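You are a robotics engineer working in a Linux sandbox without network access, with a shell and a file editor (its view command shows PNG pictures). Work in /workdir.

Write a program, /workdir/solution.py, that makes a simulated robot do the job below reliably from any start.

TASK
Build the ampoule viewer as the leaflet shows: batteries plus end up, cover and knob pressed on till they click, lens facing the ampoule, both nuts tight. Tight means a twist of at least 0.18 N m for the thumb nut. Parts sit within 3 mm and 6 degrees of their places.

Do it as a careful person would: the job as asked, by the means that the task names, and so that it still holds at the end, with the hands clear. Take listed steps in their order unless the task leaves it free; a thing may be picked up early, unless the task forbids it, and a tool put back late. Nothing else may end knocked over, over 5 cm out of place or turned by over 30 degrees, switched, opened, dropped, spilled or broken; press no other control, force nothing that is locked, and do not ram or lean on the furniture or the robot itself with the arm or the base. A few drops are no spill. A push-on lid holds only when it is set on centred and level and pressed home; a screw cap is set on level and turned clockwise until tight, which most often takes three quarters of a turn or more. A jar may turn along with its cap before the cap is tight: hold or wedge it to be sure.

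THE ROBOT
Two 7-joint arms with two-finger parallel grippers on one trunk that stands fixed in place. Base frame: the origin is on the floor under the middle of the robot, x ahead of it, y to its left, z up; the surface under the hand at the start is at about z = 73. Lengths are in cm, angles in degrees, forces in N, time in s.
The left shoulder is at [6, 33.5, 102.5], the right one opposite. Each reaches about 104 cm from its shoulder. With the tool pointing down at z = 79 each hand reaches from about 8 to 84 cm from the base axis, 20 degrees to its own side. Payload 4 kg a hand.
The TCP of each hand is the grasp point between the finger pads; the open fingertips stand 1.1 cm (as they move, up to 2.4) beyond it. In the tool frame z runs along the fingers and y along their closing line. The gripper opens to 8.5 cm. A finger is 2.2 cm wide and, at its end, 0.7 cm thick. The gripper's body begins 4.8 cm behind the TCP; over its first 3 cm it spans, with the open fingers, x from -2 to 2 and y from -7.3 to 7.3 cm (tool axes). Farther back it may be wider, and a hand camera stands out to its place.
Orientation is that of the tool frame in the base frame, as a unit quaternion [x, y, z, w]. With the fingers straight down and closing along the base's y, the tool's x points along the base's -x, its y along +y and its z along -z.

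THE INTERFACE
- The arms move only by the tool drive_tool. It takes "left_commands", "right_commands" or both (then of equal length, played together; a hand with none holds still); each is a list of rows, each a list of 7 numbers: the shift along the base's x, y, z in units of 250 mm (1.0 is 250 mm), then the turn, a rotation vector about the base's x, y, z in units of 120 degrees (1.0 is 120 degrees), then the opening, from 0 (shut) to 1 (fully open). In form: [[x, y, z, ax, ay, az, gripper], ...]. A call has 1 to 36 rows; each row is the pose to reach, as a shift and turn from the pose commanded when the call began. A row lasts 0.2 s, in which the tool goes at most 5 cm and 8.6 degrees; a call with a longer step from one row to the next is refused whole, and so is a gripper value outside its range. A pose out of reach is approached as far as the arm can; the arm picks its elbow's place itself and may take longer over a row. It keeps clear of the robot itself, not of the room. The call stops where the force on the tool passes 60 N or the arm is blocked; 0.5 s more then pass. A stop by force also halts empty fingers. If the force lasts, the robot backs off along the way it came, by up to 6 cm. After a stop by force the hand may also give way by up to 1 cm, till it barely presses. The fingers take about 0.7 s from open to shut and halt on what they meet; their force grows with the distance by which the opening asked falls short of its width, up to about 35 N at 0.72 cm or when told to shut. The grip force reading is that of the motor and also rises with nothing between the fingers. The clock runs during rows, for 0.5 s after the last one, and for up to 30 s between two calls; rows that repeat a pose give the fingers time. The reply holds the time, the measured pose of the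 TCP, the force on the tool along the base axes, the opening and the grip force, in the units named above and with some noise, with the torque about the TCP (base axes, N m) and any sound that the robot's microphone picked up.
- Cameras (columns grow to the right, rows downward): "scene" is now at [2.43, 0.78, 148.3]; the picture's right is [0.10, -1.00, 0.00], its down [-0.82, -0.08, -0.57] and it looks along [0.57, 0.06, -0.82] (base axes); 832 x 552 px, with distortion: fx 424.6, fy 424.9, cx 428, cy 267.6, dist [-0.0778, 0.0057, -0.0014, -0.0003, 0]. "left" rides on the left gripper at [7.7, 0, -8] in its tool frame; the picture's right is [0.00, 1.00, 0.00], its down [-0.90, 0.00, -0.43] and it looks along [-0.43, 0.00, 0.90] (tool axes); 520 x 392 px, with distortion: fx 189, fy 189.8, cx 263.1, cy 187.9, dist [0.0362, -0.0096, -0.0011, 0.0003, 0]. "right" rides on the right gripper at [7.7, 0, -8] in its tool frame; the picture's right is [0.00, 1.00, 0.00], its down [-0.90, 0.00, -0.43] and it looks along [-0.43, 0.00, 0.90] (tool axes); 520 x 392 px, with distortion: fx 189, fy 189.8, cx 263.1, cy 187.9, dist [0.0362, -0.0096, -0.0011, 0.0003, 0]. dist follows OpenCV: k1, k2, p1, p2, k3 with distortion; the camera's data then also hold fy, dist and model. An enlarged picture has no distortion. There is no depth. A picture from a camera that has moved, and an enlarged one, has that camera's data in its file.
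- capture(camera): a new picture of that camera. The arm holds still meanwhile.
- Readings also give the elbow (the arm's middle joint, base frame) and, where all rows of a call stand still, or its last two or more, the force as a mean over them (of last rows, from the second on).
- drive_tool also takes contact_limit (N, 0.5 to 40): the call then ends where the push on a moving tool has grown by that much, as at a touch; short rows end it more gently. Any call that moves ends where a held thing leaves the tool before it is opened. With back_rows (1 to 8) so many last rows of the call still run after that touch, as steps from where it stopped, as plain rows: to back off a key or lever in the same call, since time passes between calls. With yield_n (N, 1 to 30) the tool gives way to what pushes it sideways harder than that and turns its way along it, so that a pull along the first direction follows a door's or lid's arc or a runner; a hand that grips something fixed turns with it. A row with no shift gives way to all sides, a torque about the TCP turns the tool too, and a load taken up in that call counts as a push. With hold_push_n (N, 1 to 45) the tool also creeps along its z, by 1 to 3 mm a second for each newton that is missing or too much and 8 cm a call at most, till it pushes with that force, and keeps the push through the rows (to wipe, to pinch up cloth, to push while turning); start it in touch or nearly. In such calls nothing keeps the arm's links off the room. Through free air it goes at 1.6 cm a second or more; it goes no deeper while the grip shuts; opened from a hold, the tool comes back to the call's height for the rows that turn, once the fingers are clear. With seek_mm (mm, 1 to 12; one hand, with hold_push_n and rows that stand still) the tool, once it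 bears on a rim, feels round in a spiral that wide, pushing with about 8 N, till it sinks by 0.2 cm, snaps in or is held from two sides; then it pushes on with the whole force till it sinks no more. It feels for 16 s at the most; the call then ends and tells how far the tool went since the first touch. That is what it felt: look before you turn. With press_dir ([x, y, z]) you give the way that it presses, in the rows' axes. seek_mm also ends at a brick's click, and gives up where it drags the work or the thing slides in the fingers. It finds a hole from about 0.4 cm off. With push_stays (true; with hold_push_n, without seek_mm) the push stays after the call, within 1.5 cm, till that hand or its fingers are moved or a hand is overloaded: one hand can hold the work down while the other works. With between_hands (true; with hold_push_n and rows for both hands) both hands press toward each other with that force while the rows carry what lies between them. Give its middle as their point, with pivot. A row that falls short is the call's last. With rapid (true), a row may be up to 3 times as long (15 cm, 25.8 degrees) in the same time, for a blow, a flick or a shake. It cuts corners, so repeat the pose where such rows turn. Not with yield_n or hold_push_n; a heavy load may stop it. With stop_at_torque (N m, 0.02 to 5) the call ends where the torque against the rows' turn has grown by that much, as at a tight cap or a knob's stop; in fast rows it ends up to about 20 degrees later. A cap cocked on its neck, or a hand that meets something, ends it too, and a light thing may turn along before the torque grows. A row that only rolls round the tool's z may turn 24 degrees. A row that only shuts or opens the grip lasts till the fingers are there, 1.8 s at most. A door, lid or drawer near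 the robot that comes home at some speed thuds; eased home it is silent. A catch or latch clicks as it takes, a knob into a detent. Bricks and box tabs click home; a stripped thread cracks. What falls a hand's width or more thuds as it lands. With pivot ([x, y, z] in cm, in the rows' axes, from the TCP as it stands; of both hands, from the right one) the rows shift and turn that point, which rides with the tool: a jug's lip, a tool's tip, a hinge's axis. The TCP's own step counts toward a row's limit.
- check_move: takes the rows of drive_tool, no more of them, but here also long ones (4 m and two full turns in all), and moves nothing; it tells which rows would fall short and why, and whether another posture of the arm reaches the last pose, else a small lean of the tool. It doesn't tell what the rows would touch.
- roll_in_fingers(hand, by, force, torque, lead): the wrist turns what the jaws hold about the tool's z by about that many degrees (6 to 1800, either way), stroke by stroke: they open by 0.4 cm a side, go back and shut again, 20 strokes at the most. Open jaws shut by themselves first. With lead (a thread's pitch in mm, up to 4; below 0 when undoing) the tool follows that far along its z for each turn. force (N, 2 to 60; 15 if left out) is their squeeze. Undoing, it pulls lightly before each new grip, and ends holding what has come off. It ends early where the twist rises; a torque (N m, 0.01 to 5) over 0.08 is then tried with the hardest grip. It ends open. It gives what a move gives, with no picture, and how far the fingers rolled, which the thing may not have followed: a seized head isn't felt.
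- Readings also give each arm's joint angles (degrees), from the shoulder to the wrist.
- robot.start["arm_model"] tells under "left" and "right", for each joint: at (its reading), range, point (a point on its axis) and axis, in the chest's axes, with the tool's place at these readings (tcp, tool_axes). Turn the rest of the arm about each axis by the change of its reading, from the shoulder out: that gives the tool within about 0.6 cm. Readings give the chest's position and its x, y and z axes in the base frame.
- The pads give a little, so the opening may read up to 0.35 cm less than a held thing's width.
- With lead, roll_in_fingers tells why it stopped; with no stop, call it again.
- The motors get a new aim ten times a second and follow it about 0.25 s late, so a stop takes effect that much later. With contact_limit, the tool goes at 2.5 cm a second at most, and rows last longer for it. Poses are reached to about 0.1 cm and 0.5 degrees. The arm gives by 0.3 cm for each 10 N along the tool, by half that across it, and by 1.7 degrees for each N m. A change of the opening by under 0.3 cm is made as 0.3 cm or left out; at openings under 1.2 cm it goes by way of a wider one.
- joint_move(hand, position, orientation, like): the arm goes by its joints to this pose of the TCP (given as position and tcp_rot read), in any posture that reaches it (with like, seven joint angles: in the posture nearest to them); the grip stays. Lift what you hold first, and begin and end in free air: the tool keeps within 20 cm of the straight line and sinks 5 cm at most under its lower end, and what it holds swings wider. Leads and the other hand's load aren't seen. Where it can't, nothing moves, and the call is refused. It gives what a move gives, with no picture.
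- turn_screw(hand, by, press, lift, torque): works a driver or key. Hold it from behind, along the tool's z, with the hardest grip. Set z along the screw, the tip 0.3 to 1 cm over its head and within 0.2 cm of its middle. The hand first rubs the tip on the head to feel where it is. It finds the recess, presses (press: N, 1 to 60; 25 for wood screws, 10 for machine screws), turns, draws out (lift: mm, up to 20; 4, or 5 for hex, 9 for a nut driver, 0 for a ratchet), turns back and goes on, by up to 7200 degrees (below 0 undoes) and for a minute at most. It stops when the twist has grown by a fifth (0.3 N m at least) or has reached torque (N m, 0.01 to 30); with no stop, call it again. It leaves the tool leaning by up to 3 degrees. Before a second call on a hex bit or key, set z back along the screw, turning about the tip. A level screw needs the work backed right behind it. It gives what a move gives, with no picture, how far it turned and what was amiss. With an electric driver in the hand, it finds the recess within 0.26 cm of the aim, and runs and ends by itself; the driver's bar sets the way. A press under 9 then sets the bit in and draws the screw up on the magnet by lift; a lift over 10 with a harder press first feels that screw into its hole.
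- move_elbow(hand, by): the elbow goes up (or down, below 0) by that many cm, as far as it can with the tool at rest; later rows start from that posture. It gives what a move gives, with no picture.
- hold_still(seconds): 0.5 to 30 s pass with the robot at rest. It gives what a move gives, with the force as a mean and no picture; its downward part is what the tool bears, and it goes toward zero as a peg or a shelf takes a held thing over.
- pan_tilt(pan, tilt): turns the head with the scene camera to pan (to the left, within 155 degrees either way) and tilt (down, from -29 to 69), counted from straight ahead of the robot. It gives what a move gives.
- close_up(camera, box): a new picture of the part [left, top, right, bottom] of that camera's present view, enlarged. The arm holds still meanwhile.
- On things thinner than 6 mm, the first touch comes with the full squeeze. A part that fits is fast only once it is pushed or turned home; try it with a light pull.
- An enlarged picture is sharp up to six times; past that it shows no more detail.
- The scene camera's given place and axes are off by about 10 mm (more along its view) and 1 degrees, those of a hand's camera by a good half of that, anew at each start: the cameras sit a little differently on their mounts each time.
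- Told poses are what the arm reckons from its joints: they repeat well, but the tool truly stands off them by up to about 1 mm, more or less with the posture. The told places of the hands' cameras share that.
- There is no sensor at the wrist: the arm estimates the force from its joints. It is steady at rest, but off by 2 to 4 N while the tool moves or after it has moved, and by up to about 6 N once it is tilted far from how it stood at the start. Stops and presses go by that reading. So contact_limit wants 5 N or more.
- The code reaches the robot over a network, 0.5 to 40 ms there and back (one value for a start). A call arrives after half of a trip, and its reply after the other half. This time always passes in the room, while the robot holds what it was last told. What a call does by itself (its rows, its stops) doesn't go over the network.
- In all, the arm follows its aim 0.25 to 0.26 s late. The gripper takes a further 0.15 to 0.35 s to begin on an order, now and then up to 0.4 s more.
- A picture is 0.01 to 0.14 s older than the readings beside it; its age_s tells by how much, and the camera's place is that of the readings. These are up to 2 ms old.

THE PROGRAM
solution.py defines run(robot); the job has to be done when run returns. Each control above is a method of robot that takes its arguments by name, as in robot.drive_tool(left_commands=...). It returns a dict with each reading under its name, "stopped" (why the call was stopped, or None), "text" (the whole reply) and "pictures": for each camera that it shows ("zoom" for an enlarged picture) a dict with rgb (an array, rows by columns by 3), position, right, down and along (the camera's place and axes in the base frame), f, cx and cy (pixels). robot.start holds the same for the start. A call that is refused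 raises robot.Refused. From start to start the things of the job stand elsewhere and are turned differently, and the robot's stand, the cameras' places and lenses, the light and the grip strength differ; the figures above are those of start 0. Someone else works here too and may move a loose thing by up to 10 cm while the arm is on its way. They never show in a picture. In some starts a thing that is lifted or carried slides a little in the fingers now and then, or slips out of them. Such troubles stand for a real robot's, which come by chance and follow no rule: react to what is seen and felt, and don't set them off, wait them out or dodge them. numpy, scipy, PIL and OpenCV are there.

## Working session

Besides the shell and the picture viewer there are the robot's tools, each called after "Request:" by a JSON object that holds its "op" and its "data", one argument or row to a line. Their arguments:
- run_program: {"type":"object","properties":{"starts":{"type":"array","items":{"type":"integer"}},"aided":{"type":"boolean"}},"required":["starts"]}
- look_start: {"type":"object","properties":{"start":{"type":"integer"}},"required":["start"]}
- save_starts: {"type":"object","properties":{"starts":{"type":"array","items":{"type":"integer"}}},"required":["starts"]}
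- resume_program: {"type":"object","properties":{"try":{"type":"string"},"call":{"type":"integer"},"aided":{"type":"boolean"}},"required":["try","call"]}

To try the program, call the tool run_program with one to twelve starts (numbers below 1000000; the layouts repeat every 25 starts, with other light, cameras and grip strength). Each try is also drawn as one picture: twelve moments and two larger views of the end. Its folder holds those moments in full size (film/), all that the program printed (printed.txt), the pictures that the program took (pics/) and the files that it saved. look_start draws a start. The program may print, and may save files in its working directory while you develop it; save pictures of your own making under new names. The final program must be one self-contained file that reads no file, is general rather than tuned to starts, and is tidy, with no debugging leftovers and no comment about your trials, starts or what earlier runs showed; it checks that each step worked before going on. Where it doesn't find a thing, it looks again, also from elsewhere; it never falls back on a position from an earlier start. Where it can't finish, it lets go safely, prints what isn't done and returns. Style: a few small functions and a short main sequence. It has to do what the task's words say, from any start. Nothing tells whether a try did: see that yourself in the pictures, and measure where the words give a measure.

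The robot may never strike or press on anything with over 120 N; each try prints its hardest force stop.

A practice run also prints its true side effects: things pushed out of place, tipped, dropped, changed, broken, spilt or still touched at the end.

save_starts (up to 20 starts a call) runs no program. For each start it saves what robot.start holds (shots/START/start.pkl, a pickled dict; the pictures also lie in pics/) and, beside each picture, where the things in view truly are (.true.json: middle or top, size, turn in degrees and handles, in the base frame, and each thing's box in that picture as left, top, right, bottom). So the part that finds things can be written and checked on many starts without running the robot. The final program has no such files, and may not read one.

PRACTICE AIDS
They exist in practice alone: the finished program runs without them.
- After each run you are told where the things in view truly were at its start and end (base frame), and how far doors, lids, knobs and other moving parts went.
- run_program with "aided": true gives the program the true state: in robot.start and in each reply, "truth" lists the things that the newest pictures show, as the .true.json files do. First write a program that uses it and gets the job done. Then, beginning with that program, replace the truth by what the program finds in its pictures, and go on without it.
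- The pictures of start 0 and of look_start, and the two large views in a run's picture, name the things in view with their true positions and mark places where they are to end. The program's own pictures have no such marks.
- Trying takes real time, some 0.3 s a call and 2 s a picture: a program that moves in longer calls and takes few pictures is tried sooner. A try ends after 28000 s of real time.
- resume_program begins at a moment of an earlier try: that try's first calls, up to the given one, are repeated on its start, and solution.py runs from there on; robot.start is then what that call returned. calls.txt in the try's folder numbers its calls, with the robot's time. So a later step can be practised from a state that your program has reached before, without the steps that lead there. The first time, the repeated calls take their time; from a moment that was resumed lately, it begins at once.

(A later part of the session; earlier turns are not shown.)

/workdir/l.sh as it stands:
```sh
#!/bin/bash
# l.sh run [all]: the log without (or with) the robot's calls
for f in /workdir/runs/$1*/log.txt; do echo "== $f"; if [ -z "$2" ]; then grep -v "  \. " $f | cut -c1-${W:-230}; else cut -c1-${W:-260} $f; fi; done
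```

```bash
cd /workdir && wc -l src/*.py && cat src/g_job.py
```

```text
  166 src/a_geom.py
  114 src/b_parts.py
  201 src/c_view.py
  131 src/c_wfind.py
  225 src/d_arm.py
  177 src/e_bench.py
  136 src/f_plan.py
  390 src/g_job.py
 1540 total


# ---------------------------------------------------------------- taking a part

HIGH = 10.0     # above this height the hand has room to look from the side


def settle(view, thing, others):
    """Fit a thing closely to a hand's view, leaning as its stand allows or, fallen, with one end propped up; and rate it."""
    kind, start, options = thing.kind, frame(*thing.place, yaw_of(thing.pose)), []
    propped = bool(kind.righted and kind.period and kind.shape[0].half[0] > 2)
    spreads = [0.2, 0.2, 0.03 + 0.1 * propped, kind.sway, 2 * propped, 3 * bool(kind.period)]
    for lean in {0, kind.sway, -kind.sway}:
        thing.pose = fit([view], kind.shape, start @ frame(roll=lean), spreads, 0.3, others + placed(kind.stand, start), prior=start)
        options.append((rate(view, thing, others), thing.pose))
    thing.rating, thing.pose = max(options, key=lambda option: option[0])
    return thing


def end_for_end(view, thing, others):
    """The frame of a fallen part, turned round if more of its outline is then to be seen."""
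    def shown(option):
        return match(view, option.shape, others) * len(outline(option.shape, view.eye, 0.1, others)[0]) ** 0.7

    return max(thing, settle(view, Thing(thing.kind, thing.pose @ frame(yaw=180)), others), key=shown).pose


def inspect(bench, arm, thing):
    """Find a thing again from close by, and measure it."""
    others, places = bench.obstacles(but=thing), bench.places(*thing.place[:2], 2.5, 0.2)
    view = arm.look(corners(placed(thing.kind.shape, thing.pose), 2))
    found = [option for job in bench.searches(thing.name, view, places) for option in search(*job, others, 3, 0.15)]
    options = [settle(view, option, others) for option in (Thing(thing.kind, thing.pose), *found)]
    best = max(options, key=lambda option: option.rating + 0.03 * (option is options[0]))
    LOG('inspect', thing.name, SHOW(thing.pose), '->', SHOW(best.pose), best.rating, '[' + ' '.join('%d:%.2f' % ([k.shape is o.kind.shape for k in [KINDS[thing.name]] + [s for s in STRAYS if s.name == thing.name]].index(True), o.rating) for o in options) + ']')  #DBG
    KEEP(view, best.shape, 'inspect ' + thing.name)  #DBG
    known = thing.rating > CERTAIN and not best.kind.righted
    if best.rating < (0.65 if known else 1) * PLAIN * min(best.kind.odds, 1):
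        bench.disprove(thing)
        raise Trouble(f'the {thing.name} is not where it was seen')
    thing.kind, thing.pose, thing.rating = best.kind, best.pose, max(best.rating, known * thing.rating)
    if thing.kind.righted and thing.kind.period == 360:
        thing.pose = end_for_end(view, thing, others)


def approach(bench, hold):
    """Bring the hand over a thing and look; the hold as it fits what is seen, or none if the thing rests otherwise."""
    arm, thing, shape = hold.arm, hold.thing, hold.thing.kind.shape
    LOG('plan', thing.name + '_' * bool(thing.kind.righted), arm.name, 'cost', hold.cost, 'w', hold.width, SHOW(hold.pick @ hold.grasp), SHOW(hold.put @ hold.grasp))  #DBG
    bench.make_way(arm)
    arm.asked = min(hold.width + PLAY, FULL_OPENING)
    tall = corners(thing.shape)[:, 2].max() > TABLE + HIGH
    arm.travel(arm.leaned(arm.aside(frame(z=HOVER) @ hold.pick @ hold.grasp, 4 * tall)))
    inspect(bench, arm, thing)
    pick = min(alike(thing.kind, thing.pose, 1), key=lambda T: angle_between(T, hold.pick))
    as_planned = thing.kind.shape is shape and norm((pick - hold.pick)[:3, 3]) < 0.9 and angle_between(pick, hold.pick) < 20
    return hold._replace(pick=pick) if as_planned else None


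def measure_hold(bench, arm, jarred=False, standing=False):
    """See where the held part sits between the pads: it may have slid down, or turned where it met something."""
    level = frame(*arm.pose[:3, 3], yaw_of(arm.pose))
    shape, others = placed(arm.load, inv(level) @ arm.pose), bench.obstacles()
    seen, _ = outline(placed(shape, level), (arm.pose @ MOUNT)[:3, 3], 0.5, placed(hand_shape(arm.opening, False), arm.pose))
    view = arm.look(np.vstack([seen - [0.8, 0.8, 2], seen + 0.8]))
    level = frame(*arm.pose[:3, 3], yaw_of(arm.pose))
    slides = [level @ frame(z=-0.08 * k) for k in ([0] if standing else range(-8, 32))]
    scores = [match(view, placed(shape, T), others) + 0.05 * np.allclose(T, level) for T in slides]
    size = np.ptp(corners(shape), axis=0).max()
    spreads = ([0.1, 0.03, 0.02, 0.5, 0.2, 0.5] if standing else
               [0.08, 0.03, 0.15, 0.5, size / 3, 0.5] if jarred else [0.03, 0.03, 0.06, 0.5, 0.2, 0.5])
    starts, pads = [slides[np.argmax(scores)]], frame(z=1 - tip_length(arm.opening))
    if jarred and not arm.thing.kind.period and size > 3.5:
        starts += [level @ pads @ frame(pitch=pitch) @ inv(pads) for pitch in range(-24, 25, 6)]
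    T = max((fit([view], shape, start, spreads, 0.6 if jarred else 0.25, others) for start in starts),
            key=lambda T: match(view, placed(shape, T), others))
    LOG('hold', arm.thing.name, 'J' * jarred + 'S' * standing, SHOW(inv(level) @ T), round(max(scores), 2), round(match(view, placed(shape, T), others), 2), 'SLID' * int(abs((T - level)[2, 3]) > 0.15))  #DBG
    KEEP(view, placed(shape, T), 'hold ' + arm.thing.name)  #DBG
    arm.carry(arm.thing, inv(arm.pose) @ T @ inv(level) @ arm.pose @ arm.held)


def seize(bench, hold):
    """Lower the open fingers round a thing and shut them on it."""
    arm, thing, T = hold.arm, hold.thing, hold.pick @ hold.grasp
    arm.width = hold.width
    near = arm.leaned(frame(z=3.5) @ T, REACH)
    arm.go(arm.leaned(frame(z=1.5) @ near, REACH), near)
    arm.feel(frame(z=-3.5) @ near)
    if arm.short_of(T) < 0.35:
        arm.grip(max(hold.width - (0.4 if thing.name == 'ampoule' else 0.9), 0))
    LOG('gripped', thing.name, round(arm.opening - hold.width, 2), arm.reply[arm.name + '_finger_force'], SHOW(inv(arm.pose) @ T))  #DBG
    if abs(arm.opening - hold.width) > min(0.3, hold.width / 2):
        arm.setbacks.append(T)
        if thing.rating < CLEAR or thing.kind.righted:
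            bench.disprove(thing)
        raise Trouble(f'the fingers did not get round the {thing.name}')
    arm.carry(thing, nudge(step_of(inv(arm.pose) @ T) * [1, 0, 1, 0, 1, 0]) @ inv(hold.grasp))


def take(bench, hold):
    arm, thing = hold.arm, hold.thing
    seize(bench, hold)
    bench.racks += thing.stand
    measure_hold(bench, arm, standing=True)
    thing.pose = arm.pose @ arm.held
    arm.go(frame(z=3) @ arm.pose, pace=1)


def release(arm):
    arm.thing = None
    arm.grip(max(arm.opening, arm.width) + 1)
    arm.go(frame(z=4.5) @ arm.pose, pace=1.5)


# ---------------------------------------------------------------- setting it down

SEATED = 0.22       # a part that rests higher than this has not gone home

# Where a part is tried next if it does not go in as aimed.
PROBES = [frame(x, y, 0, yaw) for x, y, yaw in (
    (0, 0, 0), (0, 0, 0), (0, 0.1, 0), (0, -0.1, 0), (0.1, 0, 0), (-0.1, 0, 0), (0, 0, 0.8), (0, 0, -0.8),
    (0.15, 0.15, 0), (-0.15, -0.15, 0), (0.15, -0.15, 0), (-0.15, 0.15, 0))]


def sight(bench, arm, step, goal):
    """From above the goal on the base: the frame of the seat as the hand's camera sees it."""
    seat, high = arm.base @ goal, goal[2, 3] + step.entry > HIGH
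    arm.travel(arm.aside(frame(z=step.entry + (3 if high else 4.5)) @ seat @ inv(arm.held), 4.5 * high))
    measure_hold(bench, arm)
    sites = apply(inv(goal), [goal[:3, 3] + [0, y, step.entry] for y in step.sites])
    built = placed([piece for thing in [bench.base, *bench.fitted] for piece in thing.shape], inv(bench.base.pose @ goal))
    near = sorted(built, key=lambda piece: norm(piece.at[:3, 3] - sites).min())
    hosts = [piece._replace(drawn=piece.drawn and distance(piece, sites).min() < 2.5) for piece in near]
    views = [arm.look(apply(seat, site + grid(2.5, 5))) for site in sites]
    seen = fit(views, hosts, seat, [0.15, 0.15, 0.03, 0.03, 0.03, 0.3], 0.3, placed(arm.load, arm.pose))
    LOG('seat', step.name, SHOW(inv(seat) @ seen), [round(float(agreement([v], placed(hosts, seen), placed(arm.load, arm.pose))), 2) for v in views])  #DBG
    for k, v in enumerate(views): KEEP(v, placed(hosts + [p._replace(drawn=False) for p in placed(arm.load, inv(seen) @ arm.pose)], seen), f'seat {step.name}', k)  #DBG
    return seen


def lower(bench, arm, seat, entry):
    """Let the held part down, slowly where it may touch; tells whether it came to rest on its seat, else lifts it again."""
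    def gap():
        return (arm.pose @ arm.held - seat)[2, 3]

    # A panel is seen edge-on, so that a slide in the fingers does not show.
    slack = 2.5 if 'panel' in arm.thing.name and entry > HIGH else SEATED
    arm.go(frame(z=entry + 2.2) @ seat @ inv(arm.held), pace=0.7)
    if not any(arm.feel(frame(z=entry + height) @ seat @ inv(arm.held), 8, 0.3) for height in (1.0, 0.35)):
        LOG('  aim error', SHOW(inv(seat) @ arm.pose @ arm.held))  #DBG
        for level, pace in ((entry - 0.6, 0.15), (1.0, 0.5), (-0.7, 0.15)):
            if level < gap() and arm.feel(frame(z=level - gap()) @ arm.pose, 8, pace):
                break
    if gap() > slack:
        LOG('  stuck at', SHOW(inv(seat) @ arm.pose @ arm.held))  #DBG
        measure_hold(bench, arm, jarred=True)
    if SEATED < gap() < 0.7 * entry:
        arm.feel(frame(z=-0.7 - gap()) @ arm.pose, 12, 0.15)
    LOG('stopped', arm.thing.name, SHOW(inv(seat) @ arm.pose @ arm.held))  #DBG
    if gap() < slack:
        return True
    arm.go(frame(z=entry + 2.2 - gap()) @ arm.pose, pace=1)
    return False


def set_down(bench, arm, pose):
    """Let the held thing go at a pose on the table or in its rack."""
    thing, entry = arm.thing, 0.5 + 3 * bool(arm.thing.stand)
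    arm.travel(frame(z=entry + 3) @ pose @ inv(arm.held))
    for probe in PROBES:
        measure_hold(bench, arm)
        if lower(bench, arm, pose @ probe, entry):
            break
    else:
        arm.feel(frame(z=-entry - 3) @ arm.pose)
    release(arm)
    thing.pose = pose


def drag(bench, hold):
    """Set the shut fingertips on a part, draw it along and look where it has got to."""
    arm, T = hold.arm, hold.pick @ hold.grasp
    arm.grip(0)
    arm.go(frame(z=HOVER - 1) @ T, frame(z=1.2) @ T)
    if arm.feel(frame(z=-0.6) @ T, 5, 0.1) and arm.short_of(T) < 0.6:
        arm.feel(frame(*(hold.put - hold.thing.pose)[:3, 3]) @ arm.pose, 15, 0.3)
    arm.go(frame(z=HOVER) @ arm.pose)
    bench.strayed.add(hold.thing.name)
    bench.survey()


def set_aside(bench, hold):
    thing = hold.thing
    take(bench, hold)
    bench.strayed.add(thing.name)
    thing.kind = bare(thing.kind)
    set_down(bench, hold.arm, hold.put)
    if tilt_of(hold.put) > 45:
        thing.kind, thing.pose = thing.kind.righted[0], hold.put @ inv(thing.kind.righted[1])


# ---------------------------------------------------------------- the job

THREAD = 0.6        # how far a nut runs down its rod
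TIGHT = 0.18        # N m


def stands_at(bench, arm, thing, goal):
    """Look whether a part stands at its goal on the base, if need be from a second place."""
    seat, shape = arm.base @ goal, thing.kind.shape
    others = placed(solids([bench.base, *bench.fitted]), arm.base @ inv(bench.base.pose))
    for _ in range(2):
        view = arm.look(corners(placed(shape, seat), 1))
        T = fit([view], shape, seat, [0.08, 0.08, 0.08, 0.5, 0.5, 2 * bool(thing.kind.period)], 0.3, others)
        LOG('SEATED', thing.name, SHOW(inv(seat) @ T), 'rate', match(view, placed(shape, T), others))  #DBG
        KEEP(view, placed(shape, T), 'seated ' + thing.name)  #DBG
        if match(view, placed(shape, T), others) > PLAIN:
            return True
        arm.go(arm.above(frame(z=3) @ arm.pose))
    return False


def insert(bench, hold, step, goal):
    """Bring the held part home. If it slips out and drops into its place, take hold of it there."""
    arm, thing = hold.arm, hold.thing
    try:
        for probe in PROBES:
            seat = sight(bench, arm, step, goal) @ probe
            arm.clicked = False
            if lower(bench, arm, seat, step.entry):
                return
        raise Trouble(f'the {step.name} does not go home')
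    except Slip:
        release(arm)
        if not stands_at(bench, arm, thing, goal):
            raise
        seize(bench, hold._replace(pick=arm.base @ goal))


def press(arm):
    """Push down harder and harder till it clicks."""
    for force in (16, 26, 36):
        if not arm.clicked:
            arm.feel(frame(z=-2.2) @ arm.pose, force, 0.12)
            LOG('pressed', force, arm.clicked, arm.pose[2, 3])  #DBG


def snap_on(arm):
    """Press the held part on, in the grip and failing that with the shut fingertips; tells whether it clicked."""
    top = arm.pose @ arm.held @ frame(z=corners(arm.thing.kind.shape)[:, 2].max())
    press(arm)
    release(arm)
    if not arm.clicked:
        arm.grip(0)
        arm.go(frame(*top[:3, 3] + [0, 0, 0.8] - apply(arm.pose, [0, 0, tip_length(0)])) @ arm.pose, pace=1)
        press(arm)
        arm.go(frame(z=3) @ arm.pose)
    return arm.clicked


def twist(arm, by, force, torque):
    """Roll the held nut clockwise; tells whether the torque was reached."""
    return 'torque' in (arm.read(arm.robot.roll_in_fingers(hand=arm.name, by=by, force=force, torque=torque, lead=1.0))['stopped'] or '')


def tighten(arm):
    """Run the held nut down its rod; tells whether it then withstands the hardest grip's twist."""
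    for _ in range(4):
        any(twist(arm, 1800, 15, 1.55 * TIGHT) for _ in range(4))
        if tight := twist(arm, 90, 60, 1.2 * TIGHT):
            break
    release(arm)
    return tight


# A part's frame on the base; how far above that it is clear of what takes it; where along the rods the two meet;
# how it is made fast.
Step = namedtuple('Step', 'name seat entry sites fasten', defaults=[(0,), None])
STEPS = [
    Step('post', frame(0, -PITCH, -0.4, 90), 13.8),
    Step('post', frame(0, 0, -0.4, 90), 12.7),
    Step('post', frame(0, PITCH, -0.4, 90), 13.8),
    Step('black panel', frame(0, PITCH / 2, 0, 90), 10.8, (-PITCH / 2, PITCH / 2)),
    Step('white panel', frame(0, -PITCH / 2, 0, 90), 10.8, (-PITCH / 2, PITCH / 2)),
    Step('battery', frame(-9, 10.3, 0.2), 3.4),
    Step('battery', frame(-9, 7.3, 0.2), 3.4),
    Step('knob', frame(-9, -9.5, 0.3), 1.0, fasten=snap_on),
    Step('cover', frame(-9, 8.8, 2.95, 90), 2.3, fasten=snap_on),
    Step('stalk', frame(-9.8, 0, 0), 1.15),
    Step('cup', frame(-5.2, 0, 0.04), 0.56),
    Step('ampoule', frame(-5.2, 0, 1.1), 1.7),
    Step('lens', frame(-9.8, 0, 2.8, 90), 1.2),
    Step('bar', frame(-0.7, 0, 10.8, -90), 2.6, (-PITCH, PITCH)),
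    Step('nut', frame(0, PITCH, 13.0), 0.4, fasten=tighten),
    Step('nut', frame(0, -PITCH, 13.0), 0.4, fasten=tighten),
]


def fit_in(bench, hold, step):
    """Bring a part home, make it fast and see that it stands there."""
    arm, thing, goal = hold.arm, hold.thing, inv(bench.base.pose) @ hold.put
    take(bench, hold)
    insert(bench, hold, step, goal)
    if step.fasten is None:
        release(arm)
    elif not step.fasten(arm):
        bench.faults.append(f'the {step.name} is in its place, but may not be fast')
    goal = goal @ frame(z=-THREAD * (step.name == 'nut'))
    if not stands_at(bench, arm, thing, goal):
        raise Slip(thing)
    thing.kind, thing.pose = bare(thing.kind), bench.base.pose @ goal
    bench.loose.remove(thing)
    bench.fitted.append(thing)
    bench.stale = step.name == 'white panel'      # the last of the tall things that may have hidden others


def next_move(bench, step):
    """The next move and the hold for it. Before the step itself come whatever lies on the plate, a part that no one hand
    can bring to its seat as it rests, and its neighbours if no hand gets at it."""
    seat, leans = bench.base.pose @ step.seat, (0,) if step.name == 'nut' else LEANS
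    things = sorted(bench.find(step.name), key=lambda thing: -thing.rating)
    movable = [thing for thing in bench.loose if thing.name in GRIPS and 'panel' not in thing.name and thing.rating > CLEAR]
    for thing in movable:
        if thing.place[2] > PLATE - 0.3 and (hold := plan_aside(bench, thing)):
            return set_aside, hold
    holds = [plan(bench, thing, alike(thing.kind, seat), step.entry + 3, leans) for thing in things if not thing.kind.righted]
    if any(holds):
        return fit_in, min(filter(None, holds), key=lambda hold: hold.cost + 30 * max(0.55 - hold.thing.rating, 0))
    near = sorted((norm(thing.place - things[0].place), k, thing) for k, thing in enumerate(movable) if thing not in things)
    for thing in things * ('panel' not in step.name) + [thing for gap, _, thing in near if gap < 14]:
        if hold := plan_aside(bench, thing):
            return set_aside, hold
    if things[0].rating > CERTAIN and not things[0].stand and (hold := plan_drag(bench, things[0])):
        return drag, hold
    bench.disprove(min((thing for thing in bench.loose if norm(thing.place - things[0].place) < 8), key=lambda thing: thing.rating))
    raise Trouble(f'no hand can take the {step.name}')


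def install(bench, step):
    if bench.stale:
        bench.survey()
    for _ in range(10):
        move, hold = next_move(bench, step)
        if hold := approach(bench, hold):
            if move is fit_in:
                return fit_in(bench, hold, step)
            move(bench, hold)
    raise Trouble(f'the {step.name} does not get to its place')


def let_go(bench):
    """After a mishap: put back what a hand still holds, and take the hands away."""
    bench.stale = True
    for arm in bench.arms:
        arm.short_of(tool(26, 70 * arm.side, 104)) > 5 and bench.robot.capture(camera=arm.name)  #DBG
        with suppress(Trouble, bench.robot.Refused):
            if arm.thing:
                set_down(bench, arm, arm.thing.pose)
        with suppress(Trouble, bench.robot.Refused):
            if arm.thing or arm.asked < arm.opening - 0.12:
                release(arm)
        with suppress(Trouble, bench.robot.Refused):
            arm.park()


def persist(bench, job, *details):
    """Do a job, beginning it anew after a mishap; tells whether it got done."""
    for _ in range(12):
        try:
            job(bench, *details)
            return True
        except (Trouble, bench.robot.Refused, ValueError, IndexError) as trouble:
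            print(f'Trouble: {trouble}.')
            LOG('TROUBLE', trouble, '' if isinstance(trouble, Trouble) else _tb.format_exc()[-500:])  #DBG
            if isinstance(trouble, Slip):
                bench.strayed.add(trouble.name)
            let_go(bench)
    return False


def run(robot):
    bench, steps = Bench(robot), list(STEPS)
    if persist(bench, Bench.calibrate):
        while steps and persist(bench, install, steps[0]):
            steps.pop(0)
    let_go(bench)
    undone = bench.faults + [f'the {step.name} is not fitted' for step in steps]
    print('Not done: ' + '; '.join(undone) + '.' if undone else 'The viewer is built.')
    bench.overview()  #DBG
    bench.close_view(corners(bench.base.shape, 2))  #DBG
```

```bash
cd /workdir && cat src/f_plan.py src/e_bench.py
```

```text
# ---------------------------------------------------------------- choosing a hold

# The tool's turn about the part; the width between the pads; the pads' height on it; how far the tips go past that.
GRIPS = {
    'post': [(0, 1.98, 9.9, 1.3), (90, 2.38, 9.9, 1.3)],
    'black panel': [(0, 0.3, 9.4, 1.3)],
    'white panel': [(0, 0.3, 9.4, 1.3)],
    'battery': [(0, 2.58, 4.2, 0.6)],
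    'cover': [(0, 4.18, 1.7, 1.0)],
    'knob': [(0, 2.16, 1.2, 0.6)],
    'cup': [(0, 3.18, 1.9, 0.9)],
    'stalk': [(0, 1.2, 3.0, 0.9)],
    'ampoule': [(0, 1.6, 3.1, 0.8)],
    'lens': [(0, 1.0, 5.6, 1.0), (90, 4.95, 4.02, 0.9)],
    'bar': [(0, 5.0, 0.95, 0.65), (180, 5.0, 0.95, 0.65)],
    'nut': [(0, 2.52, 0.95, 0.6)],
}
HOVER = 6.0     # above the grip, where the hand looks at a part before it takes it
PLAY = 1.5      # how much wider than a part the fingers open
LEANS = (0, 10, -10, 20, -20, 30, -30, -36)
STEEP = (-55, -65)      # the leans from which a quarter turn sets a fallen part up

Hold = namedtuple('Hold', 'cost thing arm grasp width pick put')


def grasps(kind, leans):
    """The cost, the width and the tool's frame of each way to hold a part; a flat one may be held off its middle."""
    for yaw, width, height, depth in GRIPS[kind.name]:
        for lean in leans:
            back = tip_length(width) - depth + 1.1 * np.tan(np.radians(abs(lean)))
            for x in (0, 1.2, -1.2) if width <= 1 else (0,):
                yield abs(lean) / 8 + 3 * abs(x), width, frame(x, 0, height) @ tool(0, 0, 0, yaw, lean) @ frame(z=-back)


def fallen_grasps(kind, leans):
    """Across a fallen part, the fingers' lowest corner clear of the ground both now and once it is set up.
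    A short one may also be held end to end while it only changes its place."""
    piece, footprint = bulk(kind.shape), kind.shape[0]
    across = max(corners(kind.shape)[:, 0].min() + 1.45, 0), np.ptp(corners([piece])[:, 1])
    ends = footprint.at[0, 3], 2 * footprint.half[0]
    sides = [(0, *across), (180, *across), (90, *ends), (270, *ends)]
    for yaw, x, width in sides[:1 if leans is STEEP else 4 if ends[1] < 5.5 and kind.period else 2]:
        for lean in leans:
            corner = frame(x, 0, max(piece.at[2, 3] - 1.1, 0.2)) @ tool(0, 0, 0, yaw, lean)
            yield abs(lean) / 8 + yaw % 180 / 30, width, corner @ frame(-1.1 * np.sign(lean), 0, -tip_length(width))


def stance(arm, poses, grasp, opening, rise, obstacles, stretch=0):
    """The cost and the part's frame for the best of some poses in which an arm can hold a part."""
    best = np.inf, None
    for pose in poses:
        T, high = pose @ grasp, frame(z=rise) @ pose @ grasp
        if arm.reaches(T, stretch) and arm.reaches(high, stretch):
            gaps = clearances(apply(T, hand_points(opening)), obstacles)
            unseen = hidden(obstacles, (high @ MOUNT)[:3, 3], pose[:3, 3] + grid(0.6, 0.6) + [0, 0, rise / 2], 0).mean()
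            cost = 2 * (np.maximum(1.5 - gaps, 0) ** 2).sum() + 3 * (unseen + arm.failures_at(T)) + abs(arm.twist(T) - 100) / 300
            cost += 0.8 * max(norm(arm.to_wrist(high)) - EASY_REACH, 0) ** 2
            if gaps.min() > 0.12 and cost < best[0]:
                best = cost, pose
    return best


def plan(bench, thing, goals, rise, leans, swing=360):
    """The best hold by which an arm can take a thing and lower it, from a height, to one of some goals, turning it by
    less than `swing`. Where any lean will do, the tool may also take it a little askew and so reach farther."""
    stretch = 2.3 * (leans is LEANS)
    obstacles = bench.obstacles(but=thing) + bench.leaflets + [box(400, 400, TABLE - 1, TABLE)]
    best = Hold(np.inf, *[None] * 6)
    for cost, width, grasp in (fallen_grasps if thing.kind.righted else grasps)(thing.kind, leans):
        for arm in bench.arms:
            if cost < best.cost:
                picks = alike(thing.kind, thing.pose)
                taking, pick = stance(arm, picks, grasp, width + PLAY, HOVER, obstacles + thing.stand, stretch)
                if cost + taking < best.cost:
                    within = [goal for goal in goals if angle_between(pick, goal) < swing]
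                    putting, put = stance(arm, within, grasp, width + 1, rise, obstacles)
                    best = min(best, Hold(cost + taking + putting, thing, arm, grasp, width, pick, put), key=lambda hold: hold.cost)
    return best if best.arm else None


def free_spots(bench, body):
    """Places on the bare table before the base that have room round the points of a body, the best first."""
    view, middle = bench.overview(), bench.base.place - [20, 0, PLATE - TABLE]
    spots = grid(10, 2) * [1, 2.5, 1] + middle
    empty = colour_score(view, grid(3, 1), np.full(49, 'table'), spots)
    room = np.min([distance(piece, spots[:, None] + body).min(1) for piece in bench.obstacles()], 0)
    merit = np.minimum(room, 7) * empty - 0.08 * norm(spots - middle)
    return [spots[k] for k in np.argsort(-merit)[:16] if room[k] > 1]


def plan_righting(bench, thing, spot):
    hold = plan(bench, thing, [frame(*spot, turn) @ thing.kind.righted[1] for turn in range(0, 360, 15)], 4.5, STEEP, swing=115)
    return hold if hold and hold.arm.can_carry(hold.pick @ hold.grasp, hold.put @ hold.grasp) else None


def plan_aside(bench, thing):
    """A hold that brings a thing to a free spot, turned as in its seat. A fallen one is tipped back there, or else
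    first laid crosswise."""
    yaw = next(yaw_of(step.seat) for step in STEPS if step.name == thing.name)
    turns = range(0, 180, 45) if thing.kind.righted else [yaw]
    body = np.vstack([skin(bulk(placed(thing.kind.shape, frame(yaw=turn))), 3) for turn in turns])
    if thing.kind.righted and thing.place[2] < TABLE + 0.3 and (hold := plan_righting(bench, thing, [*thing.place[:2], TABLE])):
        return hold
    for spot in free_spots(bench, body):
        goals = [frame(*spot, yaw)]
        if thing.kind.righted:
            if hold := plan_righting(bench, thing, spot):
                return hold
            goals = [frame(*spot, turn) for turn in (90, -90) if plan_righting(bench, Thing(thing.kind, frame(*spot, turn)), spot)]
        if hold := plan(bench, thing, [T for goal in goals for T in alike(thing.kind, goal)], 4.5, LEANS):
            return hold
    return None


def plan_drag(bench, thing):
    """For a part that is hemmed in: the shut fingertips on top of it, and a pose with more room to draw it to."""
    obstacles = [p for p in bench.obstacles(but=thing) + bench.leaflets if corners([p])[:, 2].max() > thing.place[2] + 0.3]
    body = np.vstack([skin(piece, 0.5) for piece in solids([thing])])
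    ways = np.array([4.5 * frame(yaw=turn)[:3, 0] for turn in range(0, 360, 15)])
    rooms = np.array([np.min([distance(p, body + share * ways[:, None]).min(1) for p in obstacles], 0) for share in (0, 0.25, 0.5, 1)])
    merit = np.where(rooms.min(0) > np.minimum(rooms[0], 0) - 0.3, rooms[-1], 0)
    tops = [frame(*bulk(thing.shape).at[:2, 3], body[:, 2].max(), turn) for turn in range(0, 360, 15)]
    for way in ways[np.argsort(-merit)][:min((merit > 0).sum(), 5)]:
        swept, holds = [p for share in (0, 0.5, 1) for p in placed(obstacles, frame(*-share * way))], []
        for lean in LEANS:
            touch = tool(0, 0, 0, 0, lean) @ frame(-1.1 * np.sign(lean), 0, -tip_length(0))
            for arm in bench.arms:
                cost, top = stance(arm, tops, touch, 0, HOVER, swept)
                if top is not None:
                    grasp = inv(thing.pose) @ top @ touch
                    holds.append(Hold(cost + abs(lean) / 8, thing, arm, grasp, 0, thing.pose, frame(*way) @ thing.pose))
        if holds:
            return min(holds, key=lambda hold: hold.cost)
    return None


# ---------------------------------------------------------------- the bench and what is known of it

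LEAFLET = placed([box(0.3, 41.5, 0, 30.5)], frame(pitch=15))


class Bench:
    def __init__(self, robot):
        self.robot, self.arms = robot, [Arm(robot, 'left'), Arm(robot, 'right')]
        self.lens, self.fix, self.table = robot.start['pictures']['scene'], np.eye(4), None
        self.base, self.fitted, self.loose, self.disproved, self.racks = None, [], [], [], []
        self.leaflets, self.strayed, self.faults, self.stale = [], set(), [], True

    def obstacles(self, but=None):
        away = [but] + [arm.thing for arm in self.arms]
        return solids(thing for thing in [self.base, *self.fitted, *self.loose] if thing not in away) + self.racks

    def places(self, x, y, radius, gap):
        """Places on the table or the plate, before the leaflets."""
        places = grid(radius, gap) + [x, y, TABLE]
        places[distance(self.base.shape[0], places + [0, 0, 0.8]) < -0.5, 2] = PLATE
        return places[~hidden(self.leaflets, np.array([0, y, TABLE + 1]), places + [0, 0, 1], 1)]

    def searches(self, name, view, places):
        """Each way in which a thing may rest, with a view and the places to try. A part that has strayed may also
        lie on a low, flat thing."""
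        if name not in self.strayed:
            return [(view, KINDS[name], places)]
        flats = [p for p in self.obstacles() if not p.round and p.half[:2].min() > 1.5 and p.at[2, 3] + p.half[2] < PLATE + 1]
        tops = [(places * [1, 1, 0] + [0, 0, p.at[2, 3] + p.half[2]], p) for p in flats if p.colour != 'plate']
        raised = np.vstack([places, *(points[distance(piece, points) < 0.1] for points, piece in tops)])
        return [(view, kind, places if kind.stand else raised) for kind in [KINDS[name], *STRAYS] if kind.name == name]

    def tiles(self):
        """The table round the base, patch by patch: the corners of the room above it, and its places."""
        middles = [self.base.place[:2] + (x, y) for x in (11, -19) for y in (0, -32, 32)]
        return [(corners([box(34, 36, TABLE, TABLE + 8, x=x, y=y)]), self.places(x, y, 17, 0.5)) for x, y in middles]

    def make_way(self, arm=None):
        for other in self.arms:
            if other is not arm:
                other.park()

    def overview(self):
        self.make_way()
        self.lens = self.robot.capture(camera='scene')['pictures']['scene']
        self.table = table_colour(self.lens)
        return View(self.lens, self.fix, self.table)

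    def close_view(self, points):
        return View(zoom(self.robot, 'scene', View(self.lens, self.fix).pose, self.lens, points), self.fix, self.table)

    def find_base(self):
        """Find the base from the head; gives the close view of it and the base's frame in that camera's."""
        view = self.overview()
        found = [thing for y in (-15, 20) for thing in search(view, KINDS['base'], grid(18, 0.75) + [58, y, TABLE], most=1)]
        self.base = max(found, key=lambda thing: thing.rating, default=None)
        LOG('base', [(SHOW(t.pose), round(float(t.rating), 2)) for t in found])  #DBG
        if not found or self.base.rating < 0.4:
            raise Trouble('the base is not to be seen')
        view = self.close_view(corners(self.base.shape, 2))
        return view, base_seen(view, self.base.pose, 5.2, 1.5, 0.15)

    def calibrate(self):
        """Find how each camera sits on its mount, from its views of the base; then the leaflets, and whatever
        stands on the base."""
        scene, seen = self.find_base()
        for arm in self.arms:
            views = []
            self.make_way(arm)
            for yaw, y in ((15, 8), (15, -6), (100, -6), (185, 8)):
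                arm.travel(arm.leaned(self.base.pose @ frame(-3, y * arm.side, 21, yaw * arm.side) @ tool(2, 0, 0)))
                views.append(arm.look(corners(self.base.shape[:1], 1.5)))
            arm.fix, arm.base = mount_of(views, self.base.pose)
            self.base.pose = arm.base
            LOG('calib', arm.name, SHOW(arm.fix), SHOW(arm.base), [round(float(agreement([v], self.base.shape)), 2) for v in views])  #DBG
            if agreement(views, self.base.shape) < 0.5:
                raise Trouble(f'the {arm.name} hand does not see the base clearly')
        scene.mount(inv(scene.told) @ self.base.pose @ inv(seen))
        fit([scene], BASE, self.base.pose, np.zeros(6), 0.1, fix_spreads=[1, 1, 1.5, 1, 1, 1])
        self.fix = inv(scene.told) @ scene.pose
        LOG('scene fix', SHOW(self.fix), agreement([scene], self.base.shape))  #DBG
        self.find_leaflets()
        self.check_plate(views)

    def find_leaflets(self):
        """They stand in a row behind the base; the middle one may be off to a side."""
        middle, left, right = (placed(LEAFLET, self.base.pose @ frame(21, y, TABLE - PLATE)) for y in (0, 70, -73))
        shifts = grid(10, 0.4) * [0.3, 1, 0] + [1, 0, 0]
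        shift = shifts[edge_score(View(self.lens, self.fix), middle, shifts, 0.4).argmax()]
        self.leaflets = placed(middle, frame(*shift)) + left + right
        LOG('leaflet', SHOW(frame(*shift + [21, 0, 0])))  #DBG

    def check_plate(self, views):
        """From the head, a part on the plate may not show against the battery box."""
        places = self.places(*self.base.shape[0].at[:2, 3], 14, 0.4)
        kinds = [kind for kind in KINDS.values() if kind.name in GRIPS and not kind.stand]
        found = discover([(view, kind, places[places[:, 2] > TABLE]) for view in views for kind in kinds], [self.base], [])
        LOG('plate', [(t.name, SHOW(t.pose), round(float(t.rating), 2)) for t in found])  #DBG
        self.loose = [thing for thing in found if thing.rating > 0.55]

    def survey(self):
        """Find the loose things anew from the head; those that it cannot see now are remembered."""
        view, (x, y, _) = self.overview(), self.base.place
        wide = [(view, self.places(x + 5, y + k, 25, 0.75)) for k in (-30, 0, 30)]
        close = [(self.close_view(room), places) for room, places in self.tiles()]
        known, patches = [self.base, *self.fitted], {'bar': wide, 'vial': close + wide}
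        found = discover([job for name in KINDS for patch in patches.get(name, close) for job in self.searches(name, *patch)],
                         known, self.disproved)
        unseen = [thing for thing in self.loose if not any(map(thing.overlaps, found))]
        self.loose, self.stale = [], False
        for thing in sorted(found + unseen, key=lambda thing: -thing.rating * (0.6 if thing in unseen else 1)):
            if sum(other.name == thing.name for other in known + self.loose) < thing.kind.count:
                self.loose.append(thing)
        LOG('survey', '; '.join('%s%s %.1f,%.1f,%.1f %d r%d' % (t.name, '?' * (t in unseen) + '_' * bool(t.kind.righted), *t.place, yaw_of(t.pose), 100 * t.rating) for t in self.loose))  #DBG

    def sweep(self, name):
        """Look for a thing with the hands' cameras, from two sides, beginning where it was last missed."""
        missed = [self.base, *(thing for thing in self.disproved if thing.name == name)][-1]
        for room, places in sorted(self.tiles(), key=lambda tile: norm(tile[0].mean(0) - missed.place)):
            x, y, _ = room.mean(0)
            arm = self.arms[int(y < 0)]
            self.make_way(arm)
            for yaw in (35, 200):
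                arm.travel(arm.leaned(tool(min(x, TURNING), y, 103, yaw * arm.side) @ frame(x=6)))
                view = arm.look(room)
                found = discover(self.searches(name, view, places), [self.base, *self.fitted, *self.loose], self.disproved)
                LOG('sweep', name, x, y, [(SHOW(t.pose), round(float(t.rating), 2)) for t in found])  #DBG
                self.loose += [thing for thing in found if thing.rating > CLEAR]
                if self.named(name):
                    return

    def named(self, name):
        return [thing for thing in self.loose if thing.name == name]

    def find(self, name):
        if not self.named(name):
            self.strayed.add(name)
            self.survey()
        if not self.named(name):
            self.sweep(name)
        if not self.named(name):
            self.disproved = []
            raise Trouble(f'no {name} is to be seen')
        return self.named(name)

    def disprove(self, thing):
        self.loose.remove(thing)
        self.disproved.append(thing)
        if thing.rating > CLEAR:
            self.strayed.add(thing.name)


def base_seen(view, base, depth, radius, tolerance):
    """The base's frame in a camera's, from a guess that may be off by a depth along the view and a radius across it."""
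    along = (base[:3, 3] - view.eye) / norm(base[:3, 3] - view.eye)
    starts = [snap(view, BASE, frame(*k * along) @ base, radius, (-3, -1.5, 0, 1.5, 3), tolerance) for k in np.linspace(-depth, depth, 8)]
    fits = [fit([view], BASE, T, [1, 1, 1, 1.5, 1.5, 2], 2 * tolerance) for T in starts]
    LOG('fits', [round(float(agreement([view], placed(BASE, T))), 2) for T in fits])  #DBG
    return view.back @ max(fits, key=lambda T: agreement([view], placed(BASE, T)))


def mount_of(views, base):
    """The correction of a hand camera's mount and the base's frame, from views of the base from several sides."""
    base = frame(*base[:2, 3], PLATE, yaw_of(base))
    seen = [base_seen(view, base, 2.6, 4.5, 0.3) for view in views]

    def misses(x):
        each = [step_of(inv(base @ frame(*x[6:8], 0, x[8])) @ view.told @ nudge(x[:6]) @ T) for view, T in zip(views, seen)]
        return np.r_[np.ravel(np.array(each) * [1, 1, 1, 15, 15, 15]), x[:6] * [0.05, 0.05, 0.05, 3, 3, 3]]

    x = least_squares(misses, np.zeros(9), loss='soft_l1', f_scale=0.1).x
    for view in views:
        view.mount(nudge(x[:6]))
    base = fit(views, BASE, base @ frame(*x[6:8], 0, x[8]), [1, 1, 0.02, 0.1, 0.1, 2], 0.3, fix_spreads=[0.5] * 3 + [0.6] * 3)
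    return inv(views[0].told) @ views[0].pose, base
```

```bash
cd /workdir && W=600 ./l.sh 032 all | tail -30; cat v.sh; cat t57.py; ls runs/032_start49 | wc -l
```

```text
[100]   . check r  36r t None None F None w None None j7 0 every row is in reach
[101]   . check r  36r t None None F None w None None j7 0 every row is in reach
[102]   . check r  36r t None None F None w None None j7 0 every row is in reach
[103]   . check r  36r t None None F None w None None j7 0 every row is in reach
[104]   . check l  36r t None None F None w None None j7 0 every row is in reach
[105]   . check l  36r t None None F None w None None j7 0 every row is in reach
[106]   . check r  36r t None None F None w None None j7 0 every row is in reach
[107]   . check r  36r t None None F None w None None j7 0 every row is in reach
[108]   . check r  36r t None None F None w None None j7 0 every row is in reach
[109]   . check r  36r t None None F None w None None j7 0 every row is in reach
[110]   . check r  36r t None None F None w None None j7 0 every row is in reach
[111]   . check r  36r t None None F None w None None j7 0 every row is in reach
[112]   . check r  36r t None None F None w None None j7 0 every row is in reach
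[113]   . check r  36r t None None F None w None None j7 0 every row is in reach
[114]   . check l  36r t None None F None w None None j7 0 every row is in reach
[115]   . check l  36r t None None F None w None None j7 0 every row is in reach
[116]   . check r  36r t None None F None w None None j7 0 every row is in reach
[117]   . check r  36r t None None F None w None None j7 0 every row is in reach
[118]   . check l  36r t None None F None w None None j7 0 every row is in reach
[119]   . check l  36r t None None F None w None None j7 0 every row is in reach
[120]   . check l  36r t None None F None w None None j7 0 every row is in reach
[121]   . check l  36r t None None F None w None None j7 0 every row is in reach
[122]   . check r  36r t None None F None w None None j7 0 every row is in reach
[123]   . check r  36r t None None F None w None None j7 0 every row is in reach
[124]   . check l  36r t None None F None w None None j7 0 every row is in reach
[125]   . check l  36r t None None F None w None None j7 0 every row is in reach
[125] TROUBLE no hand can take the nut
[132] survey vial 79.7,-46.5,73.0 0 r90; vial 73.4,-52.8,73.0 0 r87; vial 79.8,-52.7,73.0 0 r86; vial 67.0,-52.8,73.0 0 r85; vial 66.9,-46.4,73.0 0 r85; vial 60.5,-46.7,73.0 0 r84; vial 73.5,-46.6,73.0 0 r84; vial 60.5,-52.7,73.0 0 r80; block 69.9,-26.2,73.0 110 r62; nut 66.9,-17.1,73.0 0 r47
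[133] TROUBLE no hand can take the nut
[134] real time 462.598 cpu 183.811
#!/bin/bash
# v.sh run from to : the full log between two calls, shortened
W=400 ./l.sh $1 all | awk -F'[][]' -v a=$2 -v b=$3 '($2>=a && $2<=b)' | grep -v "aim error" | sed "s/; the commanded pose.*//; s/the force on the tool changed by as much as was asked/TOUCH/; s/'contact_limit'/cl/; s/ (left hand)//; s/ (right hand)//; s/  \. drive//" | cut -c1-${W:-190}
from t34 import *
b=full('030_start49'); keep=list(b.loose)
C=[('nut',1,67.4-68.8,-17.5+2.5,74),('post',2,-3,0,-88),('post',3,13,-14,173),('lens',1,13,11,-75),('lens',1,-9,-4,-21),('battery',2,2,4,12),('cup',2,3,8,58),('nut',1,-3,-3,-152),('knob',1,1,5,11),('cover',2,-3,-3,-152)]
for n,i,x,y,yaw in C:
    k=KK(n)[i]; stage(b,keep,max(j for j,s in enumerate(STEPS) if s.name==n)); x,y=b.base.place[:2]+[x,y]
    t=Thing(k,frame(x,y,PLATE if distance(b.base.shape[0],np.array([x,y,73.8]))<0 else TABLE,yaw)); b.loose=[u for u in b.loose if u.name!=n]+[t]
    t0=time.time(); h=plan_drag(b,t)
    print(n,i,'%.0fs'%(time.time()-t0),h and (round(h.cost,1),h.arm.name,SHOW(h.pick@h.grasp),(h.put-h.pick)[:2,3]))
11
```

```bash
cd /workdir && grep -n "CERTAIN\|^CLEAR\|^PLAIN\|PLAIN," src/*.py | cut -c1-200; W=900 ./l.sh 032 | grep survey | sed 's/vial [^;]*;//g'; cat l.sh; cat m.py | head -40
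```

```text
src/c_wfind.py:6:PLAIN = 0.35    # the same from close by
src/c_wfind.py:7:CLEAR = 0.45    # a rating that leaves little doubt
src/c_wfind.py:8:CERTAIN = 0.6   # and one that leaves none
src/c_wfind.py:124:    for least in (0.8, CERTAIN, CLEAR, SURE):
src/g_job.py:37:    known = thing.rating > CERTAIN and not best.kind.righted
src/g_job.py:333:    if things[0].rating > CERTAIN and not things[0].stand and (hold := plan_drag(bench, things[0])):
[11] survey         nut_ 67.4,-17.5,73.0 75 r79; block 69.9,-26.2,73.0 110 r62
[92] survey         block 69.9,-26.2,73.0 110 r62; nut_ 67.6,-17.8,73.0 0 r50
[132] survey         block 69.9,-26.2,73.0 110 r62; nut 66.9,-17.1,73.0 0 r47
#!/bin/bash
# l.sh run [all]: the log without (or with) the robot's calls
for f in /workdir/runs/$1*/log.txt; do echo "== $f"; if [ -z "$2" ]; then grep -v "  \. " $f | cut -c1-${W:-230}; else cut -c1-${W:-260} $f; fi; done
import sys,glob,cv2,numpy as np,os
# usage: m.py cols scale run:pattern ...   montage of kept overlays (kNNN) or pictures (pNNN)
cols=int(sys.argv[1]);sc=float(sys.argv[2]);fs=[]
for a in sys.argv[3:]:
    r,ps=a.split(':');d=glob.glob('/workdir/runs/'+r)[0]
    for p in ps.split(','):
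        fs+=sorted(glob.glob(f'{d}/pics/{p[1:]}*.png') if p[0]=='p' else glob.glob(f'{d}/film/{p[1:]}*') if p[0]=='f' else glob.glob(f'{d}/{p}*.jpg'))
ims=[cv2.resize(cv2.imread(f),(int(520*sc),int(392*sc)),interpolation=cv2.INTER_AREA) for f in fs];h,w=ims[0].shape[:2]
M=np.zeros((h*((len(ims)+cols-1)//cols),w*cols,3),np.uint8)
for k,i in enumerate(ims): M[k//cols*h:k//cols*h+h,k%cols*w:k%cols*w+w]=i
if os.path.exists('/workdir/m1.png'): os.remove('/workdir/m1.png')
cv2.imwrite('/workdir/m1.png',M);print([f.split('/')[-1] for f in fs])
```

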